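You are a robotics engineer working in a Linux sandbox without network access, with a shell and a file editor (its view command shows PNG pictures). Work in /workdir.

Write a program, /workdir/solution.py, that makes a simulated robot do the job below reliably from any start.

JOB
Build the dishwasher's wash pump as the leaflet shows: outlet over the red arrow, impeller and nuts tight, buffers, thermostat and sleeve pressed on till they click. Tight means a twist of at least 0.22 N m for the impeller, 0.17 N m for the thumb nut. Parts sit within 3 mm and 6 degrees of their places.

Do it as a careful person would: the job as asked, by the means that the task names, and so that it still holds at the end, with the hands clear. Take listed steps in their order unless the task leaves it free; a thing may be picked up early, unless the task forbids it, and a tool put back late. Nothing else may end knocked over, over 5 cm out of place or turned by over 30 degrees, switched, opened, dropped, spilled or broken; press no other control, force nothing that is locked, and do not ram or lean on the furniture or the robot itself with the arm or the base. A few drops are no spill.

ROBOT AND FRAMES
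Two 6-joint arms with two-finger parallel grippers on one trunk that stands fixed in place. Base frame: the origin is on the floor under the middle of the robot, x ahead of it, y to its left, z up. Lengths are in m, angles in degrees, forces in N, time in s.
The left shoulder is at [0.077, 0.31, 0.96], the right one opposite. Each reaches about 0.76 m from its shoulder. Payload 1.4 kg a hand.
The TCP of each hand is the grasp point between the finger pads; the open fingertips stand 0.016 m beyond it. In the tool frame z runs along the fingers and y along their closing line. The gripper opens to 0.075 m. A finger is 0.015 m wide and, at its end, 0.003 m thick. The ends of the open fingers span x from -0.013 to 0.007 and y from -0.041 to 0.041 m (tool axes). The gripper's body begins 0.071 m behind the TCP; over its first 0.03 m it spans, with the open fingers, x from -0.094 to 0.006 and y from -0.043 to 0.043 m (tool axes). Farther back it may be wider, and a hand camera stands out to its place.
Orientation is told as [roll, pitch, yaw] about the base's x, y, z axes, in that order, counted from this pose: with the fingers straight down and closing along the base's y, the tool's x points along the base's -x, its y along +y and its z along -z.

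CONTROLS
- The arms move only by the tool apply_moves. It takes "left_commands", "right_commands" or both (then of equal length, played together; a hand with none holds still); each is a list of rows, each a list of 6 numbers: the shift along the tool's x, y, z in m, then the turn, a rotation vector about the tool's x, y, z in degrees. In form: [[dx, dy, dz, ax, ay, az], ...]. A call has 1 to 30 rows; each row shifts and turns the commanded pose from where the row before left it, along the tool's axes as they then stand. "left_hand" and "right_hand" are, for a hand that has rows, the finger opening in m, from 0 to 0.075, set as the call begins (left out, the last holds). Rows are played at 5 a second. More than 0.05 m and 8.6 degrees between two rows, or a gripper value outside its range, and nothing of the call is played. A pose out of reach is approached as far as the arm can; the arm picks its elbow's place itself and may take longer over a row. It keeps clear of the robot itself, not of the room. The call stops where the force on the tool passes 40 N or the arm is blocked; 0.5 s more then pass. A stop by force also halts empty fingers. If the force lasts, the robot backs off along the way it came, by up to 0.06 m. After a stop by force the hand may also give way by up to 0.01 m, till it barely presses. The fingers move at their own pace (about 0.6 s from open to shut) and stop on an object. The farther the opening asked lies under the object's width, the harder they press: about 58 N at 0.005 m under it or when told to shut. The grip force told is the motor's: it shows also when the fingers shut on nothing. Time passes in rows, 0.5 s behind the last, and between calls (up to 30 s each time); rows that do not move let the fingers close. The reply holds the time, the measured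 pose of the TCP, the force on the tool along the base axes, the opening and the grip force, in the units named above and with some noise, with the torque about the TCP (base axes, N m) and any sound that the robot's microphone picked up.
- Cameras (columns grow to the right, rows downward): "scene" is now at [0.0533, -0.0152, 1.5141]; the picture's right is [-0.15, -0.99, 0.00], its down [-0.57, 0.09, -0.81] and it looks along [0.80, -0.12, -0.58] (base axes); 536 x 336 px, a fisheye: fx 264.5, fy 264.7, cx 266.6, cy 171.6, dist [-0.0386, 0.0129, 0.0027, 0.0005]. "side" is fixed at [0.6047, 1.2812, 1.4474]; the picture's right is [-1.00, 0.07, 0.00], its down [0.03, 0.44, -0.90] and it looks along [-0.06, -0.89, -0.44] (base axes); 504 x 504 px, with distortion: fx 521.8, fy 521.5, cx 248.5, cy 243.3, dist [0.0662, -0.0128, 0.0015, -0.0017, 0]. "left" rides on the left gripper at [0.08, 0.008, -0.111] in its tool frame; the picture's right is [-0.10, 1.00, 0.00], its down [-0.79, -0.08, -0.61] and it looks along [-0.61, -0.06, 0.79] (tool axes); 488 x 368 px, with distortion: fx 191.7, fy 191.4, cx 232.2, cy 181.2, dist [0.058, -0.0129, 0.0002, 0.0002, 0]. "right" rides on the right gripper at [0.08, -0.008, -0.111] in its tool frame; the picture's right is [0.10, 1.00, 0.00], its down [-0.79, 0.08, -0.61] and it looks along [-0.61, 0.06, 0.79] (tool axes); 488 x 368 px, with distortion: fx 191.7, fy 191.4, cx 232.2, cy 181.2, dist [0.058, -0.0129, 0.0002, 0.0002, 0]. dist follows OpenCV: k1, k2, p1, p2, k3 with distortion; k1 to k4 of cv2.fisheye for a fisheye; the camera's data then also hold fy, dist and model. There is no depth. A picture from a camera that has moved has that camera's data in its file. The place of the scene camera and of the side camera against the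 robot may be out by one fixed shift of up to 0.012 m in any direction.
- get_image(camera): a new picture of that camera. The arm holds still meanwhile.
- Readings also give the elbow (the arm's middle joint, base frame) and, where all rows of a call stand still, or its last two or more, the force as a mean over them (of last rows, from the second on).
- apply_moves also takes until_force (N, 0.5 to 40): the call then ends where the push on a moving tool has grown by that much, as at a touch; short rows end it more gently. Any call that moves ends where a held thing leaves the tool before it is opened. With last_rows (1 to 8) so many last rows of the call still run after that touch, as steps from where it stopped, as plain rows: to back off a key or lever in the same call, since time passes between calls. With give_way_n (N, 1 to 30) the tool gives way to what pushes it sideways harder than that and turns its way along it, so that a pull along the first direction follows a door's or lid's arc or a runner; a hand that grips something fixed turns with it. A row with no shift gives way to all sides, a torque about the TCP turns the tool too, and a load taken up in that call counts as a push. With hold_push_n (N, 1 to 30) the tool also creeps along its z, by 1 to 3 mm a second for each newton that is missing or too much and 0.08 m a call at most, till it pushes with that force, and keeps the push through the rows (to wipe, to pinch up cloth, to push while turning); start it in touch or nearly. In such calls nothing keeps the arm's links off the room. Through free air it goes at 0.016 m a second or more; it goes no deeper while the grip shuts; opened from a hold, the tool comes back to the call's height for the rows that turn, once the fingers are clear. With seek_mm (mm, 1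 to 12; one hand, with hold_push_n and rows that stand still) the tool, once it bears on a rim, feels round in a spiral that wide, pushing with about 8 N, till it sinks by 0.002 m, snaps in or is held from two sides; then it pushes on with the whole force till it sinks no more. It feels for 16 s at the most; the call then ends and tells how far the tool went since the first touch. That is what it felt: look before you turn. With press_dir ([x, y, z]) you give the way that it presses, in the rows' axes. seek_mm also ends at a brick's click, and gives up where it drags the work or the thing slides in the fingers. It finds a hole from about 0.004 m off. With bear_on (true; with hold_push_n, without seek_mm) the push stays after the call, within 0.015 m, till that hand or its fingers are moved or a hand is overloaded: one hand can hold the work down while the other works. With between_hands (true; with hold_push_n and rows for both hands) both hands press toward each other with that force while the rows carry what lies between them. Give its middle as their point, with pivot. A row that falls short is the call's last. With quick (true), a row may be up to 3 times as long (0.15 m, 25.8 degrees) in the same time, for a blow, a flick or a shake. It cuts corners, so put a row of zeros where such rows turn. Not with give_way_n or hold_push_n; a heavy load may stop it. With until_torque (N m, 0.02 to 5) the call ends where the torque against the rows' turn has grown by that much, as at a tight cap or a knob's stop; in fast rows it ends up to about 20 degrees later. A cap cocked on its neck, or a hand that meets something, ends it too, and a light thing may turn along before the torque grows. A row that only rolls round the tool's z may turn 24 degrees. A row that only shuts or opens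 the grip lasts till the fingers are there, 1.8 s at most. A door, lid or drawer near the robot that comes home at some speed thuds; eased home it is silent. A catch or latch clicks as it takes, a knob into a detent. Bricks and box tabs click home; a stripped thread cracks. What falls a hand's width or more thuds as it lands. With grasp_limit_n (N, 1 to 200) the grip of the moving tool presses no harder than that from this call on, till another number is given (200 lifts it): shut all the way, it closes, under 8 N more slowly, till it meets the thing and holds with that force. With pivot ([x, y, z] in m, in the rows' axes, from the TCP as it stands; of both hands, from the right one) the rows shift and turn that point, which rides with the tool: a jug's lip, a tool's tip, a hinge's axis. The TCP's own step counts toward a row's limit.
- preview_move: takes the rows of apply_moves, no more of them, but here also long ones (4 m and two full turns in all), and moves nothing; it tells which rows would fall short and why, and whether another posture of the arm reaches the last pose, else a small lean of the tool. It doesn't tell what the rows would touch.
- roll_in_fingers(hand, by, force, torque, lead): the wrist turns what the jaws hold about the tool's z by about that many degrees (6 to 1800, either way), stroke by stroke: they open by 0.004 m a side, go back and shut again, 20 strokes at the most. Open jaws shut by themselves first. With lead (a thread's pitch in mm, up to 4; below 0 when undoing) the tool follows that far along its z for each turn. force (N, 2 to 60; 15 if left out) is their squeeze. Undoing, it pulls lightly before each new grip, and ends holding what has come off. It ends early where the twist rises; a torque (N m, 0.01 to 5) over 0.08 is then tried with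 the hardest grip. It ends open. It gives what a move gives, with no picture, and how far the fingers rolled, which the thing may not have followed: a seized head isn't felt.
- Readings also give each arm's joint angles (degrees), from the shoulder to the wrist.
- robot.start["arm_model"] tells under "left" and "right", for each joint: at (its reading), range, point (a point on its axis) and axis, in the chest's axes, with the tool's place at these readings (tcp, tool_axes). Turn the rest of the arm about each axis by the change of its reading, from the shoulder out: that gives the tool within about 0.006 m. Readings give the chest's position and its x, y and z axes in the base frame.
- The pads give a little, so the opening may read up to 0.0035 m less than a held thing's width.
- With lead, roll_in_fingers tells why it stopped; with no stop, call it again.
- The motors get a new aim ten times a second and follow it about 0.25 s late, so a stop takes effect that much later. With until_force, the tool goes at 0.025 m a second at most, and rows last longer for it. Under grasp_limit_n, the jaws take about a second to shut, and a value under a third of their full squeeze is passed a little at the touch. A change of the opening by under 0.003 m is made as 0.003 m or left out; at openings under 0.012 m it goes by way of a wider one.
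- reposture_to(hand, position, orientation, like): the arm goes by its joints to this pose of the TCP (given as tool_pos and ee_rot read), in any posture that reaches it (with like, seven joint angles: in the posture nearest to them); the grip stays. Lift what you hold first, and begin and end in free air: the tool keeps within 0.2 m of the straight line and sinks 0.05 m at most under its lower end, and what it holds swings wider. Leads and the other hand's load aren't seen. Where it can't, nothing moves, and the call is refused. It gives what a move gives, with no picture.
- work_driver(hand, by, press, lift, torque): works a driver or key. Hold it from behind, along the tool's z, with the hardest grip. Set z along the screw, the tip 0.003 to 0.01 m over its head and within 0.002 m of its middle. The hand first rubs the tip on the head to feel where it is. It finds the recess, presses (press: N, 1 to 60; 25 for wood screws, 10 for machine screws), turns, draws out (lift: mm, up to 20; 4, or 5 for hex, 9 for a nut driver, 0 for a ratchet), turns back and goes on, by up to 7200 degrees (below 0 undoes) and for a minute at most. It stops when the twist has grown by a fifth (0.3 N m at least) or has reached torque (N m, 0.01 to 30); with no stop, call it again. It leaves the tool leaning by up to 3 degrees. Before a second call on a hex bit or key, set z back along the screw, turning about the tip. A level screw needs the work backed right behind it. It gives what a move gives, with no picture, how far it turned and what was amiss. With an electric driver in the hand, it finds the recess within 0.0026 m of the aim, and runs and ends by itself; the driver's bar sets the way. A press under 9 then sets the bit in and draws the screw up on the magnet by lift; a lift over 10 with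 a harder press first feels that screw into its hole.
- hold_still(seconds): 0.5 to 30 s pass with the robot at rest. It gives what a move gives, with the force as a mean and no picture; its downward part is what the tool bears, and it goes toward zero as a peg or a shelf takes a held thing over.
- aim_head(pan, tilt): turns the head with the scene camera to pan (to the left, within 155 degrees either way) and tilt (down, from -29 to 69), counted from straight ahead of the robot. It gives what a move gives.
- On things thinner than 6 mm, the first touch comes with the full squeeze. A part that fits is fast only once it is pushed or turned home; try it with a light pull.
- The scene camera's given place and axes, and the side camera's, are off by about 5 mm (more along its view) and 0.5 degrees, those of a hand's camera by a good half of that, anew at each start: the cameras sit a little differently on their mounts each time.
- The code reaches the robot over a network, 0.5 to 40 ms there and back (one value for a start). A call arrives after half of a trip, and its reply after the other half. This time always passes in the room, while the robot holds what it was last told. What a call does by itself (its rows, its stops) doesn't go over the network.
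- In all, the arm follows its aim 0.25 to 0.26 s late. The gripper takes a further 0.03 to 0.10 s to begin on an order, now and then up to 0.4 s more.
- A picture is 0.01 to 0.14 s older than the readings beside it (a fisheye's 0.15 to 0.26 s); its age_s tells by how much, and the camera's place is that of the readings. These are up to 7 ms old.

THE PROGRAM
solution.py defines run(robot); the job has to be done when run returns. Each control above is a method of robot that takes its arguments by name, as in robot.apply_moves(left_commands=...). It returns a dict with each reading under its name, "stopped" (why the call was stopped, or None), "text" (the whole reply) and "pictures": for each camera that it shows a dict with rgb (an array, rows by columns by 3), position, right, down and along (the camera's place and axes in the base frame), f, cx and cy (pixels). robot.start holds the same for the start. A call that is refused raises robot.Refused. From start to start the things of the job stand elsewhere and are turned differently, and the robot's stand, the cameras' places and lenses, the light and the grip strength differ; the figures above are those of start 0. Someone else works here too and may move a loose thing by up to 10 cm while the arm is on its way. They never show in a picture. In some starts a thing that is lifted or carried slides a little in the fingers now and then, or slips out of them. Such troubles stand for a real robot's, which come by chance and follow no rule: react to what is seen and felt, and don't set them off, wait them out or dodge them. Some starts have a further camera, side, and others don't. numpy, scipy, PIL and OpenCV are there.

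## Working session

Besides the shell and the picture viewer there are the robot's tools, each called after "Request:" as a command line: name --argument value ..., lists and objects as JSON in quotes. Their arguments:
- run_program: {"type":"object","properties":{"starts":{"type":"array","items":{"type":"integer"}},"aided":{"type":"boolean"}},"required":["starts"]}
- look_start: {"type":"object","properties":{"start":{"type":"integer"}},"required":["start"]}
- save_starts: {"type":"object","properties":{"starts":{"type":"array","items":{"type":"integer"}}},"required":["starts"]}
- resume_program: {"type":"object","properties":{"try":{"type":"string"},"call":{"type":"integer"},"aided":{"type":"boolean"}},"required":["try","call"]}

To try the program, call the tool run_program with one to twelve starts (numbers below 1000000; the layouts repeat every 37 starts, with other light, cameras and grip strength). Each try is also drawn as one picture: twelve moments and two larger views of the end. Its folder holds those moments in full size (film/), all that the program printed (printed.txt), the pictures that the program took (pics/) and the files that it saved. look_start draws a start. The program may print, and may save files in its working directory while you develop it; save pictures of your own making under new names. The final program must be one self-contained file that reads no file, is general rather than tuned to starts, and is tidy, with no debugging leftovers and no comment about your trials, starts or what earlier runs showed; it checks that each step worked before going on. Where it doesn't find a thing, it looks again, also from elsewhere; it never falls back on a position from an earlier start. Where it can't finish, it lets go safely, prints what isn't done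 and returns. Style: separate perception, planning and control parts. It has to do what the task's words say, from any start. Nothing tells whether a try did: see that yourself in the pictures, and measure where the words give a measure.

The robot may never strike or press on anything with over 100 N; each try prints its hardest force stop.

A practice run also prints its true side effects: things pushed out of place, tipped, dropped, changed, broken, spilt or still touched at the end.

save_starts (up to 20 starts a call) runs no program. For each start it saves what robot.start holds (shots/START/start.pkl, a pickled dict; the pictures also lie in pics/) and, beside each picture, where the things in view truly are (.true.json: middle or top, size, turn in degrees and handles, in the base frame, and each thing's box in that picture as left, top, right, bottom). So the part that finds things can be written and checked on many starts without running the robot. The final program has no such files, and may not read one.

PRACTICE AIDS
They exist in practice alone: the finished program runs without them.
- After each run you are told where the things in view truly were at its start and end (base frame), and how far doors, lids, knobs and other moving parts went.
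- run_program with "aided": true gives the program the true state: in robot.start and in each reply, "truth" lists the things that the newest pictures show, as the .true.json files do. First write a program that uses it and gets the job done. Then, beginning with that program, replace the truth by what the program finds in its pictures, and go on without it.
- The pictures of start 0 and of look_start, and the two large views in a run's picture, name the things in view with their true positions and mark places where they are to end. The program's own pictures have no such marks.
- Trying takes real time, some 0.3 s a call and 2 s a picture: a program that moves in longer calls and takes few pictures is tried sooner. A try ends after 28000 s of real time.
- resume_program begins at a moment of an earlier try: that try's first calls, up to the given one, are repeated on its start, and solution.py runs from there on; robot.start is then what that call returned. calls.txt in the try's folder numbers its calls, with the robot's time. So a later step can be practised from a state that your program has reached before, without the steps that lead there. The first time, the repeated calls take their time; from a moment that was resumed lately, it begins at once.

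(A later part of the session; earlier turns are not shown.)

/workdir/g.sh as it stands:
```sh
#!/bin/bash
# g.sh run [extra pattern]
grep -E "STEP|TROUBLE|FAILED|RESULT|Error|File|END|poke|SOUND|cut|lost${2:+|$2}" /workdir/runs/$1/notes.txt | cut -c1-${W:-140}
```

Request:
run_program --starts '[148,152,159,164,183,149,155,161,179,156,162,153]'

```text
start 148: the program ran to its end; ended at 1866 s after 1473 calls; force stops 0; side effects: none; picture: runs/029_start148/film.png
truly, at the start (base frame, m): wash motor middle [0.52, 0.07, 0.804], turned -90.0 degrees; slinger ring middle [0.49, 0.539, 0.745], turned -135.0 degrees; seal plate middle [0.598, 0.415, 0.751], turned -90.0 degrees; seal seat middle [0.395, 0.4, 0.75], turned -90.0 degrees; spring seal middle [0.395, 0.348, 0.751], turned -90.0 degrees; housing gasket middle [0.608, 0.288, 0.754], turned -90.0 degrees; heater tube middle [0.473, 0.43, 0.758], turned -90.0 degrees; guide ring middle [0.488, 0.325, 0.754], turned -90.0 degrees; pump housing middle [0.598, -0.178, 0.781], turned -90.0 degrees; clamp ring middle [0.538, -0.305, 0.75], turned -90.0 degrees; motor capacitor middle [0.468, -0.132, 0.774], turned -90.0 degrees; impeller middle [0.408, 0.28, 0.752], turned -90.0 degrees; thumb nut middle [0.395, -0.15, 0.751], turned -90.0 degrees; thumb nut middle [0.383, -0.331, 0.751], turned 83.0 degrees; thumb nut middle [0.411, -0.42, 0.747], turned -179.0 degrees; thermostat middle [0.39, -0.2, 0.751], turned 92.0 degrees
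truly, at the end (base frame, m): wash motor middle [0.413, 0.029, 0.804], turned -84.0 degrees; slinger ring middle [0.413, 0.03, 0.797], turned 154.0 degrees; seal plate middle [0.423, 0.031, 0.809], turned -84.0 degrees; seal seat middle [0.413, 0.03, 0.813], turned -151.0 degrees; spring seal middle [0.413, 0.03, 0.826], turned -154.0 degrees; housing gasket middle [0.413, 0.031, 0.809], turned -92.0 degrees; heater tube middle [0.413, 0.031, 0.821], turned -92.0 degrees; guide ring middle [0.413, 0.031, 0.839], turned -125.0 degrees; pump housing middle [0.424, 0.023, 0.848], turned -84.0 degrees; clamp ring middle [0.413, 0.029, 0.869], turned -36.0 degrees; motor capacitor middle [0.444, 0.115, 0.779], turned -69.0 degrees; impeller middle [0.413, 0.029, 0.841], turned -141.0 degrees; thumb nut middle [0.469, 0.035, 0.866], turned -166.0 degrees; thumb nut middle [0.38, 0.075, 0.866], turned -135.0 degrees; thumb nut middle [0.391, -0.022, 0.866], turned -103.0 degrees; thermostat middle [0.38, 0.026, 0.873], turned -79.0 degrees
The pump is assembled.

start 152: the program ran to its end; ended at 1613 s after 1311 calls; force stops 0; side effects: none; picture: runs/029_start152/film.png
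truly, at the start (base frame, m): wash motor middle [0.52, -0.03, 0.804], turned -90.0 degrees; slinger ring middle [0.395, 0.35, 0.748], turned -90.0 degrees; seal plate middle [0.598, 0.315, 0.751], turned -90.0 degrees; seal seat middle [0.395, 0.3, 0.75], turned -90.0 degrees; spring seal middle [0.395, 0.248, 0.751], turned -90.0 degrees; housing gasket middle [0.608, 0.188, 0.754], turned -90.0 degrees; heater tube middle [0.473, 0.33, 0.758], turned -90.0 degrees; guide ring middle [0.488, 0.225, 0.754], turned -90.0 degrees; pump housing middle [0.598, -0.278, 0.781], turned -90.0 degrees; clamp ring middle [0.538, -0.405, 0.75], turned -90.0 degrees; motor capacitor middle [0.468, -0.232, 0.774], turned -90.0 degrees; impeller middle [0.408, 0.18, 0.752], turned -90.0 degrees; thumb nut middle [0.395, -0.25, 0.751], turned -90.0 degrees; thumb nut middle [0.337, -0.288, 0.747], turned -72.0 degrees; thumb nut middle [0.436, -0.28, 0.751], turned -164.0 degrees; thermostat middle [0.372, -0.429, 0.751], turned 36.0 degrees
truly, at the end (base frame, m): wash motor middle [0.413, -0.004, 0.804], turned -98.0 degrees; slinger ring middle [0.413, -0.004, 0.797], turned -164.0 degrees; seal plate middle [0.423, -0.006, 0.809], turned -98.0 degrees; seal seat middle [0.413, -0.005, 0.813], turned -126.0 degrees; spring seal middle [0.413, -0.004, 0.826], turned -130.0 degrees; housing gasket middle [0.412, -0.005, 0.809], turned -121.0 degrees; heater tube middle [0.412, -0.004, 0.821], turned -102.0 degrees; guide ring middle [0.413, -0.004, 0.839], turned -115.0 degrees; pump housing middle [0.422, -0.014, 0.848], turned -99.0 degrees; clamp ring middle [0.413, -0.005, 0.869], turned -50.0 degrees; motor capacitor middle [0.465, 0.071, 0.779], turned -67.0 degrees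; impeller middle [0.413, -0.004, 0.841], turned -129.0 degrees; thumb nut middle [0.392, 0.048, 0.866], turned -19.0 degrees; thumb nut middle [0.469, -0.012, 0.866], turned 102.0 degrees; thumb nut middle [0.379, -0.048, 0.866], turned -113.0 degrees; thermostat middle [0.38, 0.001, 0.874], turned -136.0 degrees
The pump is assembled.

start 159: the program ran to its end; ended at 1564 s after 1304 calls; force stops 0; side effects: none; picture: runs/029_start159/film.png
truly, at the start (base frame, m): wash motor middle [0.52, -0.03, 0.804], turned -90.0 degrees; slinger ring middle [0.395, 0.35, 0.748], turned -90.0 degrees; seal plate middle [0.598, 0.315, 0.751], turned -90.0 degrees; seal seat middle [0.395, 0.3, 0.75], turned -90.0 degrees; spring seal middle [0.342, 0.213, 0.747], turned -105.0 degrees; housing gasket middle [0.608, 0.188, 0.754], turned -90.0 degrees; heater tube middle [0.473, 0.33, 0.758], turned -90.0 degrees; guide ring middle [0.488, 0.225, 0.754], turned -90.0 degrees; pump housing middle [0.598, -0.278, 0.781], turned -90.0 degrees; clamp ring middle [0.538, -0.405, 0.75], turned -90.0 degrees; motor capacitor middle [0.468, -0.232, 0.774], turned -90.0 degrees; impeller middle [0.408, 0.18, 0.753], turned -90.0 degrees; thumb nut middle [0.395, -0.25, 0.751], turned -90.0 degrees; thumb nut middle [0.468, -0.527, 0.747], turned -82.0 degrees; thumb nut middle [0.386, -0.38, 0.751], turned 85.0 degrees; thermostat middle [0.338, -0.285, 0.747], turned 89.0 degrees
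truly, at the end (base frame, m): wash motor middle [0.41, -0.002, 0.804], turned -101.0 degrees; slinger ring middle [0.41, -0.002, 0.797], turned -170.0 degrees; seal plate middle [0.42, -0.004, 0.809], turned -100.0 degrees; seal seat middle [0.411, -0.003, 0.813], turned -72.0 degrees; spring seal middle [0.41, -0.002, 0.826], turned -157.0 degrees; housing gasket middle [0.41, -0.002, 0.809], turned -147.0 degrees; heater tube middle [0.411, -0.003, 0.821], turned -104.0 degrees; guide ring middle [0.411, -0.003, 0.839], turned -121.0 degrees; pump housing middle [0.418, -0.011, 0.848], turned -101.0 degrees; clamp ring middle [0.41, -0.001, 0.869], turned -11.0 degrees; motor capacitor middle [0.464, 0.071, 0.779], turned -70.0 degrees; impeller middle [0.41, -0.002, 0.841], turned -93.0 degrees; thumb nut middle [0.374, -0.045, 0.866], turned -30.0 degrees; thumb nut middle [0.392, 0.05, 0.866], turned 45.0 degrees; thumb nut middle [0.465, -0.013, 0.866], turned 40.0 degrees; thermostat middle [0.377, 0.005, 0.874], turned -97.0 degrees
The pump is assembled.

start 164: the program ran to its end; ended at 1712 s after 1405 calls; force stops 1, the hardest at 40 N; side effects: none; picture: runs/029_start164/film.png
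truly, at the start (base frame, m): wash motor middle [0.524, 0.003, 0.804], turned -91.0 degrees; slinger ring middle [0.395, 0.4, 0.748], turned -90.0 degrees; seal plate middle [0.598, 0.365, 0.751], turned -90.0 degrees; seal seat middle [0.395, 0.35, 0.75], turned -90.0 degrees; spring seal middle [0.395, 0.298, 0.751], turned -90.0 degrees; housing gasket middle [0.608, 0.238, 0.754], turned -90.0 degrees; heater tube middle [0.473, 0.38, 0.758], turned -90.0 degrees; guide ring middle [0.488, 0.275, 0.754], turned -90.0 degrees; pump housing middle [0.598, -0.228, 0.781], turned -90.0 degrees; clamp ring middle [0.538, -0.355, 0.75], turned -90.0 degrees; motor capacitor middle [0.468, -0.182, 0.774], turned -90.0 degrees; impeller middle [0.408, 0.23, 0.752], turned -90.0 degrees; thumb nut middle [0.395, -0.2, 0.751], turned -90.0 degrees; thumb nut middle [0.461, -0.474, 0.747], turned -6.0 degrees; thumb nut middle [0.374, -0.364, 0.751], turned 178.0 degrees; thermostat middle [0.342, -0.216, 0.747], turned -63.0 degrees
truly, at the end (base frame, m): wash motor middle [0.413, 0.002, 0.804], turned -76.0 degrees; slinger ring middle [0.413, 0.003, 0.797], turned -156.0 degrees; seal plate middle [0.422, 0.004, 0.809], turned -76.0 degrees; seal seat middle [0.413, 0.001, 0.813], turned -131.0 degrees; spring seal middle [0.413, 0.002, 0.826], turned -136.0 degrees; housing gasket middle [0.413, 0.001, 0.809], turned -58.0 degrees; heater tube middle [0.412, 0.002, 0.821], turned -147.0 degrees; guide ring middle [0.412, 0.003, 0.839], turned -160.0 degrees; pump housing middle [0.424, -0.003, 0.848], turned -76.0 degrees; clamp ring middle [0.412, 0.003, 0.869], turned -51.0 degrees; motor capacitor middle [0.433, 0.092, 0.779], turned -66.0 degrees; impeller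 middle [0.413, 0.002, 0.841], turned -90.0 degrees; thumb nut middle [0.468, 0.016, 0.866], turned -144.0 degrees; thumb nut middle [0.398, -0.052, 0.866], turned 62.0 degrees; thumb nut middle [0.374, 0.043, 0.866], turned -84.0 degrees; thermostat middle [0.38, -0.005, 0.873], turned -124.0 degrees
The pump is assembled.

start 183: the program ran to its end; ended at 1720 s after 1321 calls; force stops 2, the hardest at 40 N; side effects: none; picture: runs/029_start183/film.png
truly, at the start (base frame, m): wash motor middle [0.52, 0.12, 0.804], turned -90.0 degrees; slinger ring middle [0.419, 0.578, 0.745], turned 179.0 degrees; seal plate middle [0.598, 0.465, 0.751], turned -90.0 degrees; seal seat middle [0.395, 0.45, 0.75], turned -90.0 degrees; spring seal middle [0.395, 0.398, 0.751], turned -90.0 degrees; housing gasket middle [0.608, 0.338, 0.754], turned -90.0 degrees; heater tube middle [0.473, 0.48, 0.758], turned -90.0 degrees; guide ring middle [0.488, 0.375, 0.754], turned -90.0 degrees; pump housing middle [0.598, -0.128, 0.781], turned -90.0 degrees; clamp ring middle [0.538, -0.255, 0.75], turned -90.0 degrees; motor capacitor middle [0.468, -0.082, 0.774], turned -90.0 degrees; impeller middle [0.408, 0.33, 0.752], turned -90.0 degrees; thumb nut middle [0.395, -0.1, 0.751], turned -90.0 degrees; thumb nut middle [0.369, -0.172, 0.751], turned -115.0 degrees; thumb nut middle [0.38, -0.224, 0.751], turned -65.0 degrees; thermostat middle [0.447, -0.381, 0.747], turned 140.0 degrees
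truly, at the end (base frame, m): wash motor middle [0.39, 0.076, 0.804], turned -101.0 degrees; slinger ring middle [0.39, 0.075, 0.797], turned 103.0 degrees; seal plate middle [0.384, 0.068, 0.809], turned 139.0 degrees; seal seat middle [0.39, 0.075, 0.813], turned 137.0 degrees; spring seal middle [0.389, 0.076, 0.826], turned -175.0 degrees; housing gasket middle [0.39, 0.076, 0.809], turned 174.0 degrees; heater tube middle [0.391, 0.075, 0.821], turned -120.0 degrees; guide ring middle [0.391, 0.075, 0.839], turned 175.0 degrees; pump housing middle [0.398, 0.066, 0.848], turned -101.0 degrees; clamp ring middle [0.39, 0.076, 0.869], turned -133.0 degrees; motor capacitor middle [0.446, 0.148, 0.779], turned -103.0 degrees; impeller middle [0.39, 0.076, 0.841], turned -163.0 degrees; thumb nut middle [0.445, 0.065, 0.866], turned -173.0 degrees; thumb nut middle [0.372, 0.129, 0.866], turned -22.0 degrees; thumb nut middle [0.353, 0.034, 0.866], turned -6.0 degrees; thermostat middle [0.356, 0.083, 0.873], turned -103.0 degrees
The pump is assembled.

start 149: the program ran to its end; ended at 1436 s after 1083 calls; force stops 0; side effects: none; picture: runs/029_start149/film.png
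truly, at the start (base frame, m): wash motor middle [0.42, -0.08, 0.804], turned -90.0 degrees; slinger ring middle [0.295, 0.3, 0.748], turned -90.0 degrees; seal plate middle [0.498, 0.265, 0.751], turned -90.0 degrees; seal seat middle [0.295, 0.25, 0.75], turned -90.0 degrees; spring seal middle [0.295, 0.198, 0.751], turned -90.0 degrees; housing gasket middle [0.508, 0.138, 0.754], turned -90.0 degrees; heater tube middle [0.373, 0.28, 0.758], turned -90.0 degrees; guide ring middle [0.388, 0.175, 0.754], turned -90.0 degrees; pump housing middle [0.498, -0.328, 0.781], turned -90.0 degrees; clamp ring middle [0.438, -0.455, 0.75], turned -90.0 degrees; motor capacitor middle [0.368, -0.282, 0.774], turned -90.0 degrees; impeller middle [0.308, 0.13, 0.752], turned -90.0 degrees; thumb nut middle [0.295, -0.3, 0.751], turned -90.0 degrees; thumb nut middle [0.239, -0.391, 0.747], turned -46.0 degrees; thumb nut middle [0.289, -0.466, 0.751], turned -62.0 degrees; thermostat middle [0.303, -0.357, 0.751], turned 90.0 degrees
truly, at the end (base frame, m): wash motor middle [0.391, -0.043, 0.804], turned -91.0 degrees; slinger ring middle [0.391, -0.043, 0.797], turned -165.0 degrees; seal plate middle [0.401, -0.044, 0.809], turned -91.0 degrees; seal seat middle [0.391, -0.043, 0.813], turned -76.0 degrees; spring seal middle [0.391, -0.043, 0.826], turned 82.0 degrees; housing gasket middle [0.39, -0.043, 0.809], turned -135.0 degrees; heater tube middle [0.39, -0.044, 0.821], turned -88.0 degrees; guide ring middle [0.39, -0.044, 0.839], turned -119.0 degrees; pump housing middle [0.401, -0.051, 0.848], turned -92.0 degrees; clamp ring middle [0.437, -0.45, 0.75], turned -87.0 degrees; motor capacitor middle [0.433, 0.038, 0.779], turned -39.0 degrees; impeller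 middle [0.391, -0.043, 0.841], turned -77.0 degrees; thumb nut middle [0.447, -0.044, 0.865], turned 28.0 degrees; thumb nut middle [0.237, -0.392, 0.747], turned -42.0 degrees; thumb nut middle [0.364, 0.006, 0.866], turned 62.0 degrees; thermostat middle [0.298, -0.358, 0.751], turned 1.0 degrees
Stopped: 14 a move fell short

start 155: the program ran to its end; ended at 1612 s after 1264 calls; force stops 0; side effects: none; picture: runs/029_start155/film.png
truly, at the start (base frame, m): wash motor middle [0.52, 0.12, 0.804], turned -90.0 degrees; slinger ring middle [0.359, 0.585, 0.745], turned -102.0 degrees; seal plate middle [0.598, 0.465, 0.751], turned -90.0 degrees; seal seat middle [0.395, 0.45, 0.75], turned -90.0 degrees; spring seal middle [0.395, 0.398, 0.751], turned -90.0 degrees; housing gasket middle [0.608, 0.338, 0.754], turned -90.0 degrees; heater tube middle [0.473, 0.48, 0.758], turned -90.0 degrees; guide ring middle [0.488, 0.375, 0.754], turned -90.0 degrees; pump housing middle [0.598, -0.128, 0.781], turned -90.0 degrees; clamp ring middle [0.538, -0.255, 0.75], turned -90.0 degrees; motor capacitor middle [0.468, -0.082, 0.774], turned -90.0 degrees; impeller middle [0.408, 0.33, 0.752], turned -90.0 degrees; thumb nut middle [0.395, -0.1, 0.751], turned -90.0 degrees; thumb nut middle [0.383, -0.158, 0.751], turned -18.0 degrees; thumb nut middle [0.336, -0.147, 0.747], turned -2.0 degrees; thermostat middle [0.458, -0.345, 0.747], turned -27.0 degrees
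truly, at the end (base frame, m): wash motor middle [0.411, 0.082, 0.804], turned -78.0 degrees; slinger ring middle [0.41, 0.083, 0.797], turned 175.0 degrees; seal plate middle [0.408, 0.072, 0.809], turned 162.0 degrees; seal seat middle [0.411, 0.082, 0.813], turned -139.0 degrees; spring seal middle [0.411, 0.083, 0.826], turned -146.0 degrees; housing gasket middle [0.41, 0.081, 0.809], turned -163.0 degrees; heater tube middle [0.411, 0.082, 0.821], turned -102.0 degrees; guide ring middle [0.41, 0.082, 0.839], turned -148.0 degrees; pump housing middle [0.422, 0.077, 0.848], turned -78.0 degrees; clamp ring middle [0.411, 0.082, 0.869], turned -41.0 degrees; motor capacitor middle [0.432, 0.171, 0.779], turned -77.0 degrees; impeller middle [0.411, 0.082, 0.841], turned -128.0 degrees; thumb nut middle [0.373, 0.124, 0.866], turned -38.0 degrees; thumb nut middle [0.394, 0.029, 0.866], turned 58.0 degrees; thumb nut middle [0.465, 0.094, 0.866], turned 69.0 degrees; thermostat middle [0.378, 0.075, 0.874], turned -71.0 degrees
The pump is assembled.

start 161: the program ran to its end; ended at 1609 s after 1326 calls; force stops 0; side effects: none; picture: runs/029_start161/film.png
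truly, at the start (base frame, m): wash motor middle [0.52, 0.02, 0.804], turned -90.0 degrees; slinger ring middle [0.395, 0.4, 0.748], turned -90.0 degrees; seal plate middle [0.598, 0.365, 0.751], turned -90.0 degrees; seal seat middle [0.443, 0.475, 0.746], turned 98.0 degrees; spring seal middle [0.395, 0.298, 0.751], turned -90.0 degrees; housing gasket middle [0.608, 0.238, 0.754], turned -90.0 degrees; heater tube middle [0.473, 0.38, 0.758], turned -90.0 degrees; guide ring middle [0.488, 0.275, 0.754], turned -90.0 degrees; pump housing middle [0.598, -0.228, 0.781], turned -90.0 degrees; clamp ring middle [0.538, -0.355, 0.75], turned -90.0 degrees; motor capacitor middle [0.468, -0.182, 0.774], turned -90.0 degrees; impeller middle [0.408, 0.23, 0.752], turned -90.0 degrees; thumb nut middle [0.395, -0.2, 0.751], turned -90.0 degrees; thumb nut middle [0.495, -0.481, 0.747], turned 94.0 degrees; thumb nut middle [0.395, -0.32, 0.751], turned -90.0 degrees; thermostat middle [0.373, -0.382, 0.751], turned 74.0 degrees
truly, at the end (base frame, m): wash motor middle [0.414, -0.003, 0.804], turned -82.0 degrees; slinger ring middle [0.414, -0.003, 0.797], turned -144.0 degrees; seal plate middle [0.424, -0.003, 0.809], turned -82.0 degrees; seal seat middle [0.414, -0.004, 0.813], turned 14.0 degrees; spring seal middle [0.414, -0.003, 0.826], turned -124.0 degrees; housing gasket middle [0.413, -0.004, 0.809], turned -174.0 degrees; heater tube middle [0.413, -0.004, 0.821], turned -94.0 degrees; guide ring middle [0.413, -0.003, 0.839], turned -118.0 degrees; pump housing middle [0.425, -0.009, 0.848], turned -82.0 degrees; clamp ring middle [0.414, -0.003, 0.869], turned -39.0 degrees; motor capacitor middle [0.442, 0.084, 0.779], turned -65.0 degrees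; impeller middle [0.414, -0.003, 0.841], turned -139.0 degrees; thumb nut middle [0.47, 0.005, 0.866], turned 14.0 degrees; thumb nut middle [0.394, -0.055, 0.866], turned 171.0 degrees; thumb nut middle [0.38, 0.041, 0.866], turned 7.0 degrees; thermostat middle [0.381, -0.008, 0.874], turned -109.0 degrees
The pump is assembled.

start 179: the program ran to its end; ended at 1832 s after 1385 calls; force stops 0; side effects: none; picture: runs/029_start179/film.png
truly, at the start (base frame, m): wash motor middle [0.47, -0.03, 0.804], turned -90.0 degrees; slinger ring middle [0.345, 0.35, 0.748], turned -90.0 degrees; seal plate middle [0.548, 0.315, 0.751], turned -90.0 degrees; seal seat middle [0.345, 0.3, 0.75], turned -90.0 degrees; spring seal middle [0.345, 0.248, 0.751], turned -90.0 degrees; housing gasket middle [0.558, 0.188, 0.754], turned -90.0 degrees; heater tube middle [0.423, 0.33, 0.758], turned -90.0 degrees; guide ring middle [0.438, 0.225, 0.754], turned -90.0 degrees; pump housing middle [0.548, -0.278, 0.781], turned -90.0 degrees; clamp ring middle [0.488, -0.405, 0.75], turned -90.0 degrees; motor capacitor middle [0.418, -0.232, 0.774], turned -90.0 degrees; impeller middle [0.358, 0.18, 0.752], turned -90.0 degrees; thumb nut middle [0.345, -0.25, 0.751], turned -90.0 degrees; thumb nut middle [0.284, -0.274, 0.749], turned 25.0 degrees; thumb nut middle [0.286, -0.351, 0.747], turned 106.0 degrees; thermostat middle [0.329, -0.381, 0.751], turned 121.0 degrees
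truly, at the end (base frame, m): wash motor middle [0.391, 0.003, 0.804], turned -92.0 degrees; slinger ring middle [0.391, 0.003, 0.797], turned -160.0 degrees; seal plate middle [0.4, 0.002, 0.809], turned -92.0 degrees; seal seat middle [0.391, 0.002, 0.813], turned -139.0 degrees; spring seal middle [0.39, 0.003, 0.826], turned -114.0 degrees; housing gasket middle [0.39, 0.003, 0.809], turned -133.0 degrees; heater tube middle [0.391, 0.001, 0.821], turned -76.0 degrees; guide ring middle [0.391, 0.001, 0.839], turned -115.0 degrees; pump housing middle [0.4, -0.005, 0.848], turned -93.0 degrees; clamp ring middle [0.391, 0.004, 0.869], turned -29.0 degrees; motor capacitor middle [0.434, 0.083, 0.779], turned -62.0 degrees; impeller middle [0.391, 0.003, 0.841], turned -94.0 degrees; thumb nut middle [0.447, 0.001, 0.866], turned -138.0 degrees; thumb nut middle [0.361, -0.045, 0.866], turned 34.0 degrees; thumb nut middle [0.365, 0.052, 0.866], turned 163.0 degrees; thermostat middle [0.357, 0.005, 0.873], turned -110.0 degrees
The pump is assembled.

start 156: the program ran to its end; ended at 1877 s after 1488 calls; force stops 0; side effects: none; picture: runs/029_start156/film.png
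truly, at the start (base frame, m): wash motor middle [0.52, 0.02, 0.804], turned -90.0 degrees; slinger ring middle [0.365, 0.477, 0.745], turned 165.0 degrees; seal plate middle [0.598, 0.365, 0.751], turned -90.0 degrees; seal seat middle [0.395, 0.35, 0.75], turned -90.0 degrees; spring seal middle [0.395, 0.298, 0.751], turned -90.0 degrees; housing gasket middle [0.608, 0.238, 0.754], turned -90.0 degrees; heater tube middle [0.473, 0.38, 0.758], turned -90.0 degrees; guide ring middle [0.488, 0.275, 0.754], turned -90.0 degrees; pump housing middle [0.598, -0.228, 0.781], turned -90.0 degrees; clamp ring middle [0.538, -0.355, 0.75], turned -90.0 degrees; motor capacitor middle [0.468, -0.182, 0.774], turned -90.0 degrees; impeller middle [0.408, 0.23, 0.752], turned -90.0 degrees; thumb nut middle [0.395, -0.2, 0.751], turned -90.0 degrees; thumb nut middle [0.427, -0.242, 0.751], turned -133.0 degrees; thumb nut middle [0.37, -0.336, 0.751], turned 113.0 degrees; thermostat middle [0.468, -0.24, 0.758], turned -90.0 degrees
truly, at the end (base frame, m): wash motor middle [0.414, -0.002, 0.804], turned -79.0 degrees; slinger ring middle [0.414, -0.002, 0.797], turned 50.0 degrees; seal plate middle [0.41, -0.012, 0.809], turned 161.0 degrees; seal seat middle [0.414, -0.002, 0.813], turned -124.0 degrees; spring seal middle [0.413, -0.002, 0.826], turned -123.0 degrees; housing gasket middle [0.413, -0.002, 0.809], turned -138.0 degrees; heater tube middle [0.413, -0.003, 0.821], turned -149.0 degrees; guide ring middle [0.414, -0.004, 0.839], turned -119.0 degrees; pump housing middle [0.424, -0.008, 0.848], turned -79.0 degrees; clamp ring middle [0.413, -0.001, 0.869], turned -52.0 degrees; motor capacitor middle [0.437, 0.086, 0.779], turned -63.0 degrees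; impeller middle [0.414, -0.002, 0.841], turned -73.0 degrees; thumb nut middle [0.469, 0.009, 0.866], turned -172.0 degrees; thumb nut middle [0.377, 0.04, 0.866], turned -75.0 degrees; thumb nut middle [0.396, -0.055, 0.866], turned 152.0 degrees; thermostat middle [0.38, -0.008, 0.874], turned -78.0 degrees
The pump is assembled.

start 162: the program ran to its end; ended at 1571 s after 1293 calls; force stops 0; side effects: none; picture: runs/029_start162/film.png
truly, at the start (base frame, m): wash motor middle [0.474, -0.054, 0.804], turned -91.0 degrees; slinger ring middle [0.345, 0.35, 0.748], turned -90.0 degrees; seal plate middle [0.548, 0.315, 0.751], turned -90.0 degrees; seal seat middle [0.345, 0.3, 0.75], turned -90.0 degrees; spring seal middle [0.345, 0.248, 0.751], turned -90.0 degrees; housing gasket middle [0.558, 0.188, 0.754], turned -90.0 degrees; heater tube middle [0.423, 0.33, 0.758], turned -90.0 degrees; guide ring middle [0.438, 0.225, 0.754], turned -90.0 degrees; pump housing middle [0.548, -0.278, 0.781], turned -90.0 degrees; clamp ring middle [0.488, -0.405, 0.75], turned -90.0 degrees; motor capacitor middle [0.418, -0.232, 0.774], turned -90.0 degrees; impeller middle [0.358, 0.18, 0.752], turned -90.0 degrees; thumb nut middle [0.345, -0.25, 0.751], turned -90.0 degrees; thumb nut middle [0.29, -0.402, 0.747], turned 103.0 degrees; thumb nut middle [0.461, -0.3, 0.751], turned -103.0 degrees; thermostat middle [0.468, -0.257, 0.751], turned -168.0 degrees
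truly, at the end (base frame, m): wash motor middle [0.399, 0.006, 0.804], turned -98.0 degrees; slinger ring middle [0.399, 0.006, 0.797], turned -176.0 degrees; seal plate middle [0.408, 0.004, 0.809], turned -98.0 degrees; seal seat middle [0.399, 0.005, 0.813], turned -124.0 degrees; spring seal middle [0.398, 0.006, 0.826], turned -106.0 degrees; housing gasket middle [0.397, 0.006, 0.809], turned -145.0 degrees; heater tube middle [0.398, 0.005, 0.821], turned -95.0 degrees; guide ring middle [0.398, 0.004, 0.839], turned -111.0 degrees; pump housing middle [0.407, -0.003, 0.848], turned -98.0 degrees; clamp ring middle [0.399, 0.007, 0.869], turned -48.0 degrees; motor capacitor middle [0.449, 0.081, 0.779], turned -67.0 degrees; impeller middle [0.399, 0.006, 0.841], turned -103.0 degrees; thumb nut middle [0.454, -0.002, 0.866], turned 8.0 degrees; thumb nut middle [0.377, 0.058, 0.866], turned 149.0 degrees; thumb nut middle [0.364, -0.038, 0.866], turned -33.0 degrees; thermostat middle [0.365, 0.011, 0.874], turned -107.0 degrees
The pump is assembled.

start 153: the program ran to its end; ended at 1351 s after 978 calls; force stops 0; side effects: none; picture: runs/029_start153/film.png
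truly, at the start (base frame, m): wash motor middle [0.52, 0.02, 0.804], turned -90.0 degrees; slinger ring middle [0.355, 0.364, 0.749], turned 0.0 degrees; seal plate middle [0.598, 0.365, 0.751], turned -90.0 degrees; seal seat middle [0.395, 0.35, 0.75], turned -90.0 degrees; spring seal middle [0.395, 0.298, 0.751], turned -90.0 degrees; housing gasket middle [0.608, 0.238, 0.754], turned -90.0 degrees; heater tube middle [0.473, 0.38, 0.758], turned -90.0 degrees; guide ring middle [0.488, 0.275, 0.754], turned -90.0 degrees; pump housing middle [0.598, -0.228, 0.781], turned -90.0 degrees; clamp ring middle [0.538, -0.355, 0.75], turned -90.0 degrees; motor capacitor middle [0.468, -0.182, 0.774], turned -90.0 degrees; impeller middle [0.408, 0.23, 0.753], turned -90.0 degrees; thumb nut middle [0.395, -0.2, 0.751], turned -90.0 degrees; thumb nut middle [0.34, -0.22, 0.747], turned -84.0 degrees; thumb nut middle [0.395, -0.32, 0.751], turned -90.0 degrees; thermostat middle [0.443, -0.242, 0.751], turned -37.0 degrees
truly, at the end (base frame, m): wash motor middle [0.414, 0.003, 0.804], turned -80.0 degrees; slinger ring middle [0.347, 0.35, 0.75], turned 2.0 degrees; seal plate middle [0.591, 0.361, 0.751], turned -88.0 degrees; seal seat middle [0.389, 0.338, 0.75], turned -88.0 degrees; spring seal middle [0.391, 0.286, 0.751], turned -88.0 degrees; housing gasket middle [0.606, 0.234, 0.754], turned -88.0 degrees; heater tube middle [0.466, 0.371, 0.758], turned -88.0 degrees; guide ring middle [0.486, 0.266, 0.754], turned -88.0 degrees; pump housing middle [0.637, -0.054, 0.777], turned -78.0 degrees; clamp ring middle [0.5, -0.32, 0.75], turned -91.0 degrees; motor capacitor middle [0.44, 0.091, 0.779], turned -77.0 degrees; impeller middle [0.407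, 0.218, 0.753], turned -88.0 degrees; thumb nut middle [0.383, -0.267, 0.753], turned -177.0 degrees; thumb nut middle [0.34, -0.22, 0.747], turned -84.0 degrees; thumb nut middle [0.395, -0.32, 0.751], turned -90.0 degrees; thermostat middle [0.442, -0.244, 0.751], turned -135.0 degrees
Stopped: 3 the slinger is not where it seemed to be
```

```bash
cd /workdir; W=160 ./g.sh 029_start149 'plan|examined' | grep -v SOUND | tail -70
```

```text
 546  615.8 RESULT heater tube merit 0.68 [-0.12 -0.24 -0.15] [-0.23  1.11 -0.  ] z 67.00 
 546  615.8 STEP 10 guide ring 1523.88 92.87
 546  615.8 plan guide ring left 15.46 heater tube lean 15.00
 589  656.1 RESULT guide ring merit 0.59 [-0.16  0.52 -0.3 ] [ 0.29 -0.65  0.  ] z 89.44 
 589  656.1 STEP 11 housing 1629.37 100.39
 589  656.1 plan housing right 19.30 motor lean 15.00
 631  702.3 RESULT housing merit 0.50 [-0.57  0.53  1.73] [ 0.44  0.73 -0.1 ] z 72.24 
 631  702.3 STEP 12 nut 1776.70 106.52
 631  702.3 plan nut right 17.14 motor lean 15.00
 633  707.5 lost nut 0.05
 638  716.7 examined nut [[  -0.03    0.01    1.  ]
 638  716.7 plan nut right 17.47 motor lean 15.00
 730  866.0 RESULT nut merit 0.65 [ 0.17  0.22 -0.05] [-2.77 -1.32 -0.04] z 117.95 
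 730  866.0 STEP 13 nut 2518.34 120.51
 730  866.0 plan nut right 18.40 motor lean 15.00
 811 1002.9 RESULT nut merit 0.67 [-0.35 -0.11  1.18] [-2.47  1.95  0.04] z 119.18 
 811 1002.9 STEP 14 nut 3192.44 131.22
 811 1002.9 TROUBLE no hand can bring the nut to its place
 819 1020.1 examined nut [[   0.05   -0.02    1.  ]
 819 1020.1 plan nut right 10.77 motor lean 29.00
 826 1027.5 TROUBLE the fingers do not get to the nut
 835 1041.5 examined nut [[   0.02   -0.03    1.  ]
 835 1041.5 plan nut right 9.21 motor lean 36.00
 836 1045.2 cut None [('right hand out of reach, approached as far as the arm can', "row 8 (row 8: the arm would meet the robot's body; short by 0.001 m and 5.0
 837 1045.9 TROUBLE a move fell short
 843 1051.7 plan nut right 9.21 motor lean 36.00
 857 1070.0 TROUBLE the fingers did not close on the nut
 866 1083.2 examined nut [[   0.05   -0.01    1.  ]
 866 1083.2 plan nut right 5.64 motor lean 22.00
 873 1090.5 TROUBLE the fingers do not get to the nut
 882 1104.4 examined nut [[   0.01   -0.04    1.  ]
 882 1104.4 plan nut right 1.49 motor lean 42.00
 883 1108.4 cut None [('right hand out of reach, approached as far as the arm can', "row 10 (row 10: the arm would meet the robot's body; short by 0.001 m and 7
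 884 1109.2 TROUBLE a move fell short
 890 1114.7 plan nut right 1.58 motor lean 42.00
 899 1129.4 TROUBLE the fingers did not close on the nut
 908 1142.6 examined nut [[   0.03   -0.03    1.  ]
 908 1142.6 plan nut right -1.46 motor lean 29.00
 917 1151.1 TROUBLE the fingers do not get to the nut
 922 1157.9 TROUBLE the nut is not where it seemed to be
 942 1215.5 examined nut None 
 942 1215.5 TROUBLE the nut is not where it seemed to be
 954 1243.5 examined nut None 
 954 1243.5 TROUBLE the nut is not where it seemed to be
 965 1270.9 examined nut [[   0.02   -0.02    1.  ]
 965 1270.9 plan nut right -10.00 motor lean 36.00
 974 1279.8 TROUBLE the fingers do not get to the nut
 983 1294.0 examined nut [[   0.03   -0.03    1.  ]
 983 1294.0 plan nut right -13.74 motor lean 29.00
 991 1302.2 TROUBLE the fingers do not get to the nut
1000 1316.4 examined nut [[   0.01   -0.04    1.  ]
1000 1316.4 plan nut right -22.24 motor lean 36.00
1008 1324.3 TROUBLE the fingers do not get to the nut
1017 1338.6 examined nut [[   0.03   -0.01    1.  ]
1017 1338.6 plan nut right -27.66 motor lean 36.00
1026 1347.1 TROUBLE the fingers do not get to the nut
1035 1361.3 examined nut [[   0.04   -0.03    1.  ]
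1035 1361.3 plan nut right -33.61 motor lean 36.00
1043 1369.5 TROUBLE the fingers do not get to the nut
1048 1376.5 TROUBLE the nut is not where it seemed to be
1058 1396.3 cut None [('right hand out of reach, approached as far as the arm can', "row 13 (row 13: the arm would meet the robot's body; short by 0.004 m and 7
1059 1397.1 TROUBLE a move fell short
1068 1414.5 cut None [('right hand out of reach, approached as far as the arm can', "row 12 (row 12: the arm would meet the robot's body; short by 0.004 m and 6
1069 1415.2 TROUBLE a move fell short
1078 1430.0 cut None [('right hand out of reach, approached as far as the arm can', "row 12 (row 12: the arm would meet the robot's body; short by 0.003 m and 5
1079 1430.7 TROUBLE a move fell short
1079 1430.7 FAILED 14 a move fell short
  File "solution.py", line 3241, in run
  File "solution.py", line 3134, in carry_out
1083 1436.3 END 3788.11 232.00
```

```bash
cd /workdir && W=160 ./g.sh 029_start153 'plan|examined|gripped|nip' | grep -v SOUND | tail -90 | cut -c1-130
```

```text
 619  811.2 nip 21 23.00 14.00
 621  813.5 nip 20.50 23.20 10.30
 623  815.5 nip 20.00 23.20 10.30
 625  817.9 nip 19.50 23.20 9.90
 627  820.1 nip 19.00 23.20 10.10
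 629  822.2 nip 18.50 23.20 10.30
 629  822.2 gripped slinger 23.20 10.30
 630  823.2 cut stopped in row 3 (left hand): the held thing left the tool; the commanded pose is now the measured one []
 631  823.9 TROUBLE stopped in row 3 (left hand): the held thing left the tool; the commanded pose is now the measured one
 642  842.3 examined slinger [[  0.02   0.    -1.  ]
 642  842.3 plan slinger left -38.23 bench lean 135.58
 655  855.9 TROUBLE the fingers do not get to the slinger
 664  870.1 examined slinger [[  0.01  -0.01  -1.  ]
 664  870.1 plan slinger left -36.24 bench lean 134.87
 676  883.6 nip 21 23.20 14.20
 678  885.8 nip 20.50 23.20 11.00
 680  888.2 nip 20.00 23.20 10.70
 682  890.3 nip 19.50 23.40 9.70
 684  892.5 nip 19.00 23.20 9.90
 686  894.9 nip 18.50 23.20 11.30
 686  894.9 gripped slinger 23.20 11.30
 689  898.5 TROUBLE the slinger is stuck fast on the rim of its tray
 698  912.4 examined slinger [[ -0.01   0.    -1.  ]
 698  912.4 plan slinger left -49.38 bench lean 135.23
 709  925.1 nip 21 23.60 6.70
 711  927.8 nip 20.50 23.20 13.20
 713  930.0 nip 20.00 23.20 10.90
 715  932.2 nip 19.50 23.20 10.90
 717  934.4 nip 19.00 23.20 10.00
 719  936.8 nip 18.50 23.20 10.60
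 719  936.8 gripped slinger 23.20 10.60
 722  940.2 TROUBLE the slinger is stuck fast on the rim of its tray
 731  954.7 examined slinger [[  0.02   0.01  -1.  ]
 731  954.7 plan slinger left -49.61 bench lean 135.61
 742  967.7 nip 21 23.20 9.20
 744  969.5 nip 20.50 22.50 6.50
 746  972.3 nip 20.00 22.00 8.80
 748  974.8 nip 19.50 21.80 12.00
 748  974.8 gripped slinger 21.80 12.00
 749  975.9 cut stopped in row 3 (left hand): the held thing left the tool; the commanded pose is now the measured one []
 750  976.6 TROUBLE stopped in row 3 (left hand): the held thing left the tool; the commanded pose is now the measured one
 762  995.8 examined slinger [[  0.01  -0.    -1.  ]
 762  995.8 plan slinger left -33.43 bench lean 135.69
 766 1002.0 lost slinger 0.23
 768 1004.1 lost slinger 0.21
 772 1011.5 examined slinger [[  0.02   0.02  -1.  ]
 772 1011.5 plan slinger left -34.13 bench lean 136.60
 776 1016.5 lost slinger 0.25
 778 1018.7 lost slinger 0.15
 782 1027.2 examined slinger [[  0.01   0.01  -1.  ]
 782 1027.2 plan slinger left -35.24 bench lean 135.84
 790 1036.9 TROUBLE the fingers do not get to the slinger
 799 1050.5 examined slinger [[ -0.     0.01  -1.  ]
 799 1050.5 plan slinger left -37.03 bench lean 135.23
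 810 1067.1 nip 21 25.90 12.30
 812 1073.7 nip 20.50 25.70 11.60
 814 1080.3 nip 20.00 25.70 11.60
 816 1086.9 nip 19.50 26.10 6.60
 818 1093.6 nip 19.00 25.90 7.00
 820 1100.2 nip 18.50 25.90 6.30
 820 1100.2 gripped slinger 25.90 6.30
 821 1101.1 TROUBLE the fingers did not close on the slinger
 830 1114.6 examined slinger [[  0.     0.01  -1.  ]
 830 1114.6 plan slinger left -38.14 bench lean 135.22
 839 1124.7 TROUBLE the fingers do not get to the slinger
 844 1130.6 TROUBLE the slinger is not where it seemed to be
 857 1148.3 examined slinger [[ -0.24  -0.13  -0.96]
 857 1148.3 plan slinger left -25.36 bench lean 119.60
 861 1153.7 lost slinger 0.14
 867 1165.3 examined slinger [[ -0.31   0.05  -0.95]
 867 1165.3 TROUBLE no hand can bring the slinger to its place
 875 1180.3 examined slinger [[ -0.31   0.05  -0.95]
 875 1180.3 TROUBLE no hand can take up the slinger
 886 1197.7 examined slinger [[   0.58   -0.02    0.81]
 886 1197.7 plan slinger right 12.19 bench lean 42.00
 896 1207.8 gripped housing 28.60 55.10
 906 1217.9 TROUBLE no hand can take up the slinger
 928 1255.5 examined slinger None 
 928 1255.5 TROUBLE the slinger is not where it seemed to be
 949 1293.2 lost nut 0.24
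 949 1293.2 examined slinger None 
 949 1293.2 TROUBLE the slinger is not where it seemed to be
 963 1321.7 examined slinger None 
 963 1321.7 TROUBLE the slinger is not where it seemed to be
 974 1344.4 examined slinger None 
 974 1344.4 TROUBLE the slinger is not where it seemed to be
 974 1344.4 FAILED 3 the slinger is not where it seemed to be
  File "solution.py", line 3241, in run
  File "solution.py", line 3134, in carry_out
 978 1350.7 END 2851.96 173.14
```

```bash
cd /workdir && awk '$1>=811 && $1<=920' runs/029_start149/notes.txt | grep -v "rests" | cut -c1-210
```

```text
 811 1002.9 look right {nut:0.63}
 811 1002.9 RESULT nut merit 0.67 [-0.35 -0.11  1.18] [-2.47  1.95  0.04] z 119.18 
 811 1002.9 STEP 14 nut 3192.44 131.22
 811 1002.9 TROUBLE no hand can bring the nut to its place
 817 1015.4 look right {}
 819 1020.1 refit right tray 0.37 0.73 [ 4.89  1.05 -0.24 -0.08 -0.01  0.21]
 819 1020.1 look right {}
 819 1020.1 examined nut [[   0.05   -0.02    1.  ]
 819 1020.1 plan nut right 10.77 motor lean 29.00
 821 1023.1 look right {nut:0.59}
 823 1024.6 look right {nut:0.43}
 824 1025.6 creep [ 2.32 -2.93  1.95] dq [-0.18 -0.68  0.    0.    0.    1.38] miss [-0.33  0.05  0.   -0.09  0.16  0.3 ] [ 0.08 -0.94  0.02]
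 826 1027.5 creep [ 0.24 -0.36 -5.38] dq [ 0.    1.61  0.   -1.26  0.    0.74] miss [-0.21 -1.48 -0.07  1.51  0.27  0.07] [-0.38  0.55  5.33]
 826 1027.5 at grip nut [-0.17 -1.2  -5.33] [-0.28  0.15 -1.26] [-4.2 -0.8 15.8]
 826 1027.5 TROUBLE the fingers do not get to the nut
 833 1036.9 look right {}
 835 1041.5 look right {}
 835 1041.5 examined nut [[   0.02   -0.03    1.  ]
 835 1041.5 plan nut right 9.21 motor lean 36.00
 836 1045.2 cut None [('right hand out of reach, approached as far as the arm can', "row 8 (row 8: the arm would meet the robot's body; short by 0.001 m and 5.0 degrees)")]
 837 1045.9 TROUBLE a move fell short
 843 1051.7 plan nut right 9.21 motor lean 36.00
 845 1055.4 look right {nut:0.59}
 847 1056.7 look right {nut:0.49}
 848 1057.7 creep [ 3.21 -0.34 -0.63] dq [ 0.    0.45  0.   -0.98  0.   -0.75] miss [ 0.12  0.26  0.04  0.3  -0.2  -0.15] [-2.35  0.29 -0.97]
 849 1058.4 creep [ 2.42 -0.27  0.97] dq [ 0.    0.    0.   -0.5   0.   -0.39] miss [-0.1   0.18  0.08 -0.28 -0.03 -0.11] [-0.22 -0.46 -1.12]
 850 1059.1 creep [0.27 0.47 1.11] dq [ 0.   -0.42  0.    0.    0.37  1.91] miss [ 0.02 -0.47 -0.02 -0.09 -0.06  0.27] [ 1.92 -0.65  1.51]
 852 1060.8 creep [-2.1   1.84 -1.3 ] dq [ 0.32  0.    0.39  0.    0.   -0.67] miss [-0.13  0.27 -0.15 -0.66  0.03  0.44] [ 2.53 -1.04  0.33]
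 853 1061.6 creep [-4.26  1.04 -0.34] dq [ 0.51  0.    0.    1.34 -0.72 -1.53] miss [ 0.13  0.08  0.07 -0.99 -0.09  0.1 ] [ 3.42 -0.55  0.37]
 854 1062.3 creep [-1.74  0.59 -0.69] dq [ 0.    0.    0.    0.55  0.   -0.72] miss [ 0.02 -0.01 -0.01 -0.44 -0.01  0.23] [ 1.83 -0.4   0.67]
 855 1063.1 creep [-3.12  0.41 -0.94] dq [ 0.    0.13  0.    0.76 -0.17 -0.92] miss [ 0.3   0.06  0.03 -0.66 -0.31 -0.31] [ 2.81 -0.32  0.64]
 855 1063.1 at grip nut [-1.53  0.34 -0.1 ] [0.9  1.72 1.87] [ 0.  -0.4  1.4]
 856 1068.8 gripped nut 27.80 54.70
 857 1070.0 TROUBLE the fingers did not close on the nut
 864 1078.5 refit thermostat 0.30 0.52 [-0.9  -2.81 -0.01 -0.04  0.    0.1 ]
 864 1078.5 look right {}
 866 1083.2 refit sleeve 0.37 0.63 [ 1.01  1.71 -0.02  0.02 -0.04 -0.  ]
 866 1083.2 look right {}
 866 1083.2 examined nut [[   0.05   -0.01    1.  ]
 866 1083.2 plan nut right 5.64 motor lean 22.00
 868 1086.2 look right {nut:0.60}
 870 1087.6 look right {nut:0.61}
 871 1088.7 creep [ 0.15 -0.06 -1.69] dq [ 0.    0.52  0.   -0.49  0.   -0.34] miss [-0.06 -0.35  0.18 -0.03 -0.02 -0.  ] [-0.2  -0.18  0.66]
 873 1090.5 creep [ 0.77 -0.72 -6.32] dq [ 0.    1.9   0.   -1.58  0.    0.9 ] miss [ 0.16 -1.78 -0.11  1.71 -0.01 -0.61] [-0.48  1.16  6.18]
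 873 1090.5 at grip nut [ 0.82 -0.59 -6.18] [0.55 0.13 0.26] [-3.3  2.6 19. ]
 873 1090.5 TROUBLE the fingers do not get to the nut
 880 1099.7 look right {}
 882 1104.4 look right {}
 882 1104.4 examined nut [[   0.01   -0.04    1.  ]
 882 1104.4 plan nut right 1.49 motor lean 42.00
 883 1108.4 cut None [('right hand out of reach, approached as far as the arm can', "row 10 (row 10: the arm would meet the robot's body; short by 0.001 m and 7.0 degrees)")]
 884 1109.2 TROUBLE a move fell short
 890 1114.7 plan nut right 1.58 motor lean 42.00
 892 1118.5 look right {nut:0.58}
 894 1119.8 look right {nut:0.37}
 895 1120.8 creep [ 0.15 -1.11 -1.95] dq [ 0.    1.07  0.   -0.93 -0.4  -0.35] miss [ 0.15  0.12  0.08  0.15 -0.27 -0.2 ] [-1.47 -0.08 -0.36]
 896 1121.5 creep [1.5  0.03 0.36] dq [ 0.    0.    0.   -0.26  0.   -0.51] miss [ 0.26  0.03 -0.02  0.3  -0.11 -0.15] [-0.71  0.64 -0.27]
 897 1122.5 at grip nut [-0.82 -0.38 -0.24] [0.   0.08 0.77] [0.1 0.1 2.4]
 898 1128.2 gripped nut 28.60 54.60
 899 1129.4 TROUBLE the fingers did not close on the nut
 906 1137.9 look right {}
 908 1142.6 refit right tray 0.36 0.83 [-2.96  0.99 -0.05 -0.02 -0.06  2.15]
 908 1142.6 refit sleeve 0.36 0.65 [ 0.41  1.73 -0.02  0.05 -0.07 -0.  ]
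 908 1142.6 look right {}
 908 1142.6 examined nut [[   0.03   -0.03    1.  ]
 908 1142.6 plan nut right -1.46 motor lean 29.00
 910 1145.3 look right {nut:0.62}
 912 1146.7 look right {nut:0.39}
 913 1147.7 creep [-0.86  0.96 -1.58] dq [0.   0.48 0.   0.   0.05 0.47] miss [ 0.01  0.54 -0.06  0.2   0.13  0.32] [-1.26  1.72 -1.43]
 914 1148.5 creep [ 1.21 -1.77  1.43] dq [-0.14 -0.48  0.    0.    0.    0.34] miss [ 0.04  0.38 -0.   -0.18 -0.03 -0.32] [-0.58  0.59 -1.2 ]
 915 1149.2 creep [ 0.61 -0.62  1.19] dq [ 0.   -0.36  0.    0.    0.   -0.47] miss [-0.3   0.31  0.06 -0.15  0.02  0.25] [-0.95 -0.4  -1.19]
 917 1151.1 creep [-1.75  1.82 -7.8 ] dq [ 0.    2.35  0.   -1.05  0.06  1.45] miss [-0.04 -2.2  -0.15  1.5  -0.05 -0.11] [ 1.51 -1.82  7.7 ]
 917 1151.1 at grip nut [-1.52  1.77 -7.69] [ 0.12  0.8  -1.11] [-4.  -0.4 14.5]
 917 1151.1 TROUBLE the fingers do not get to the nut
```

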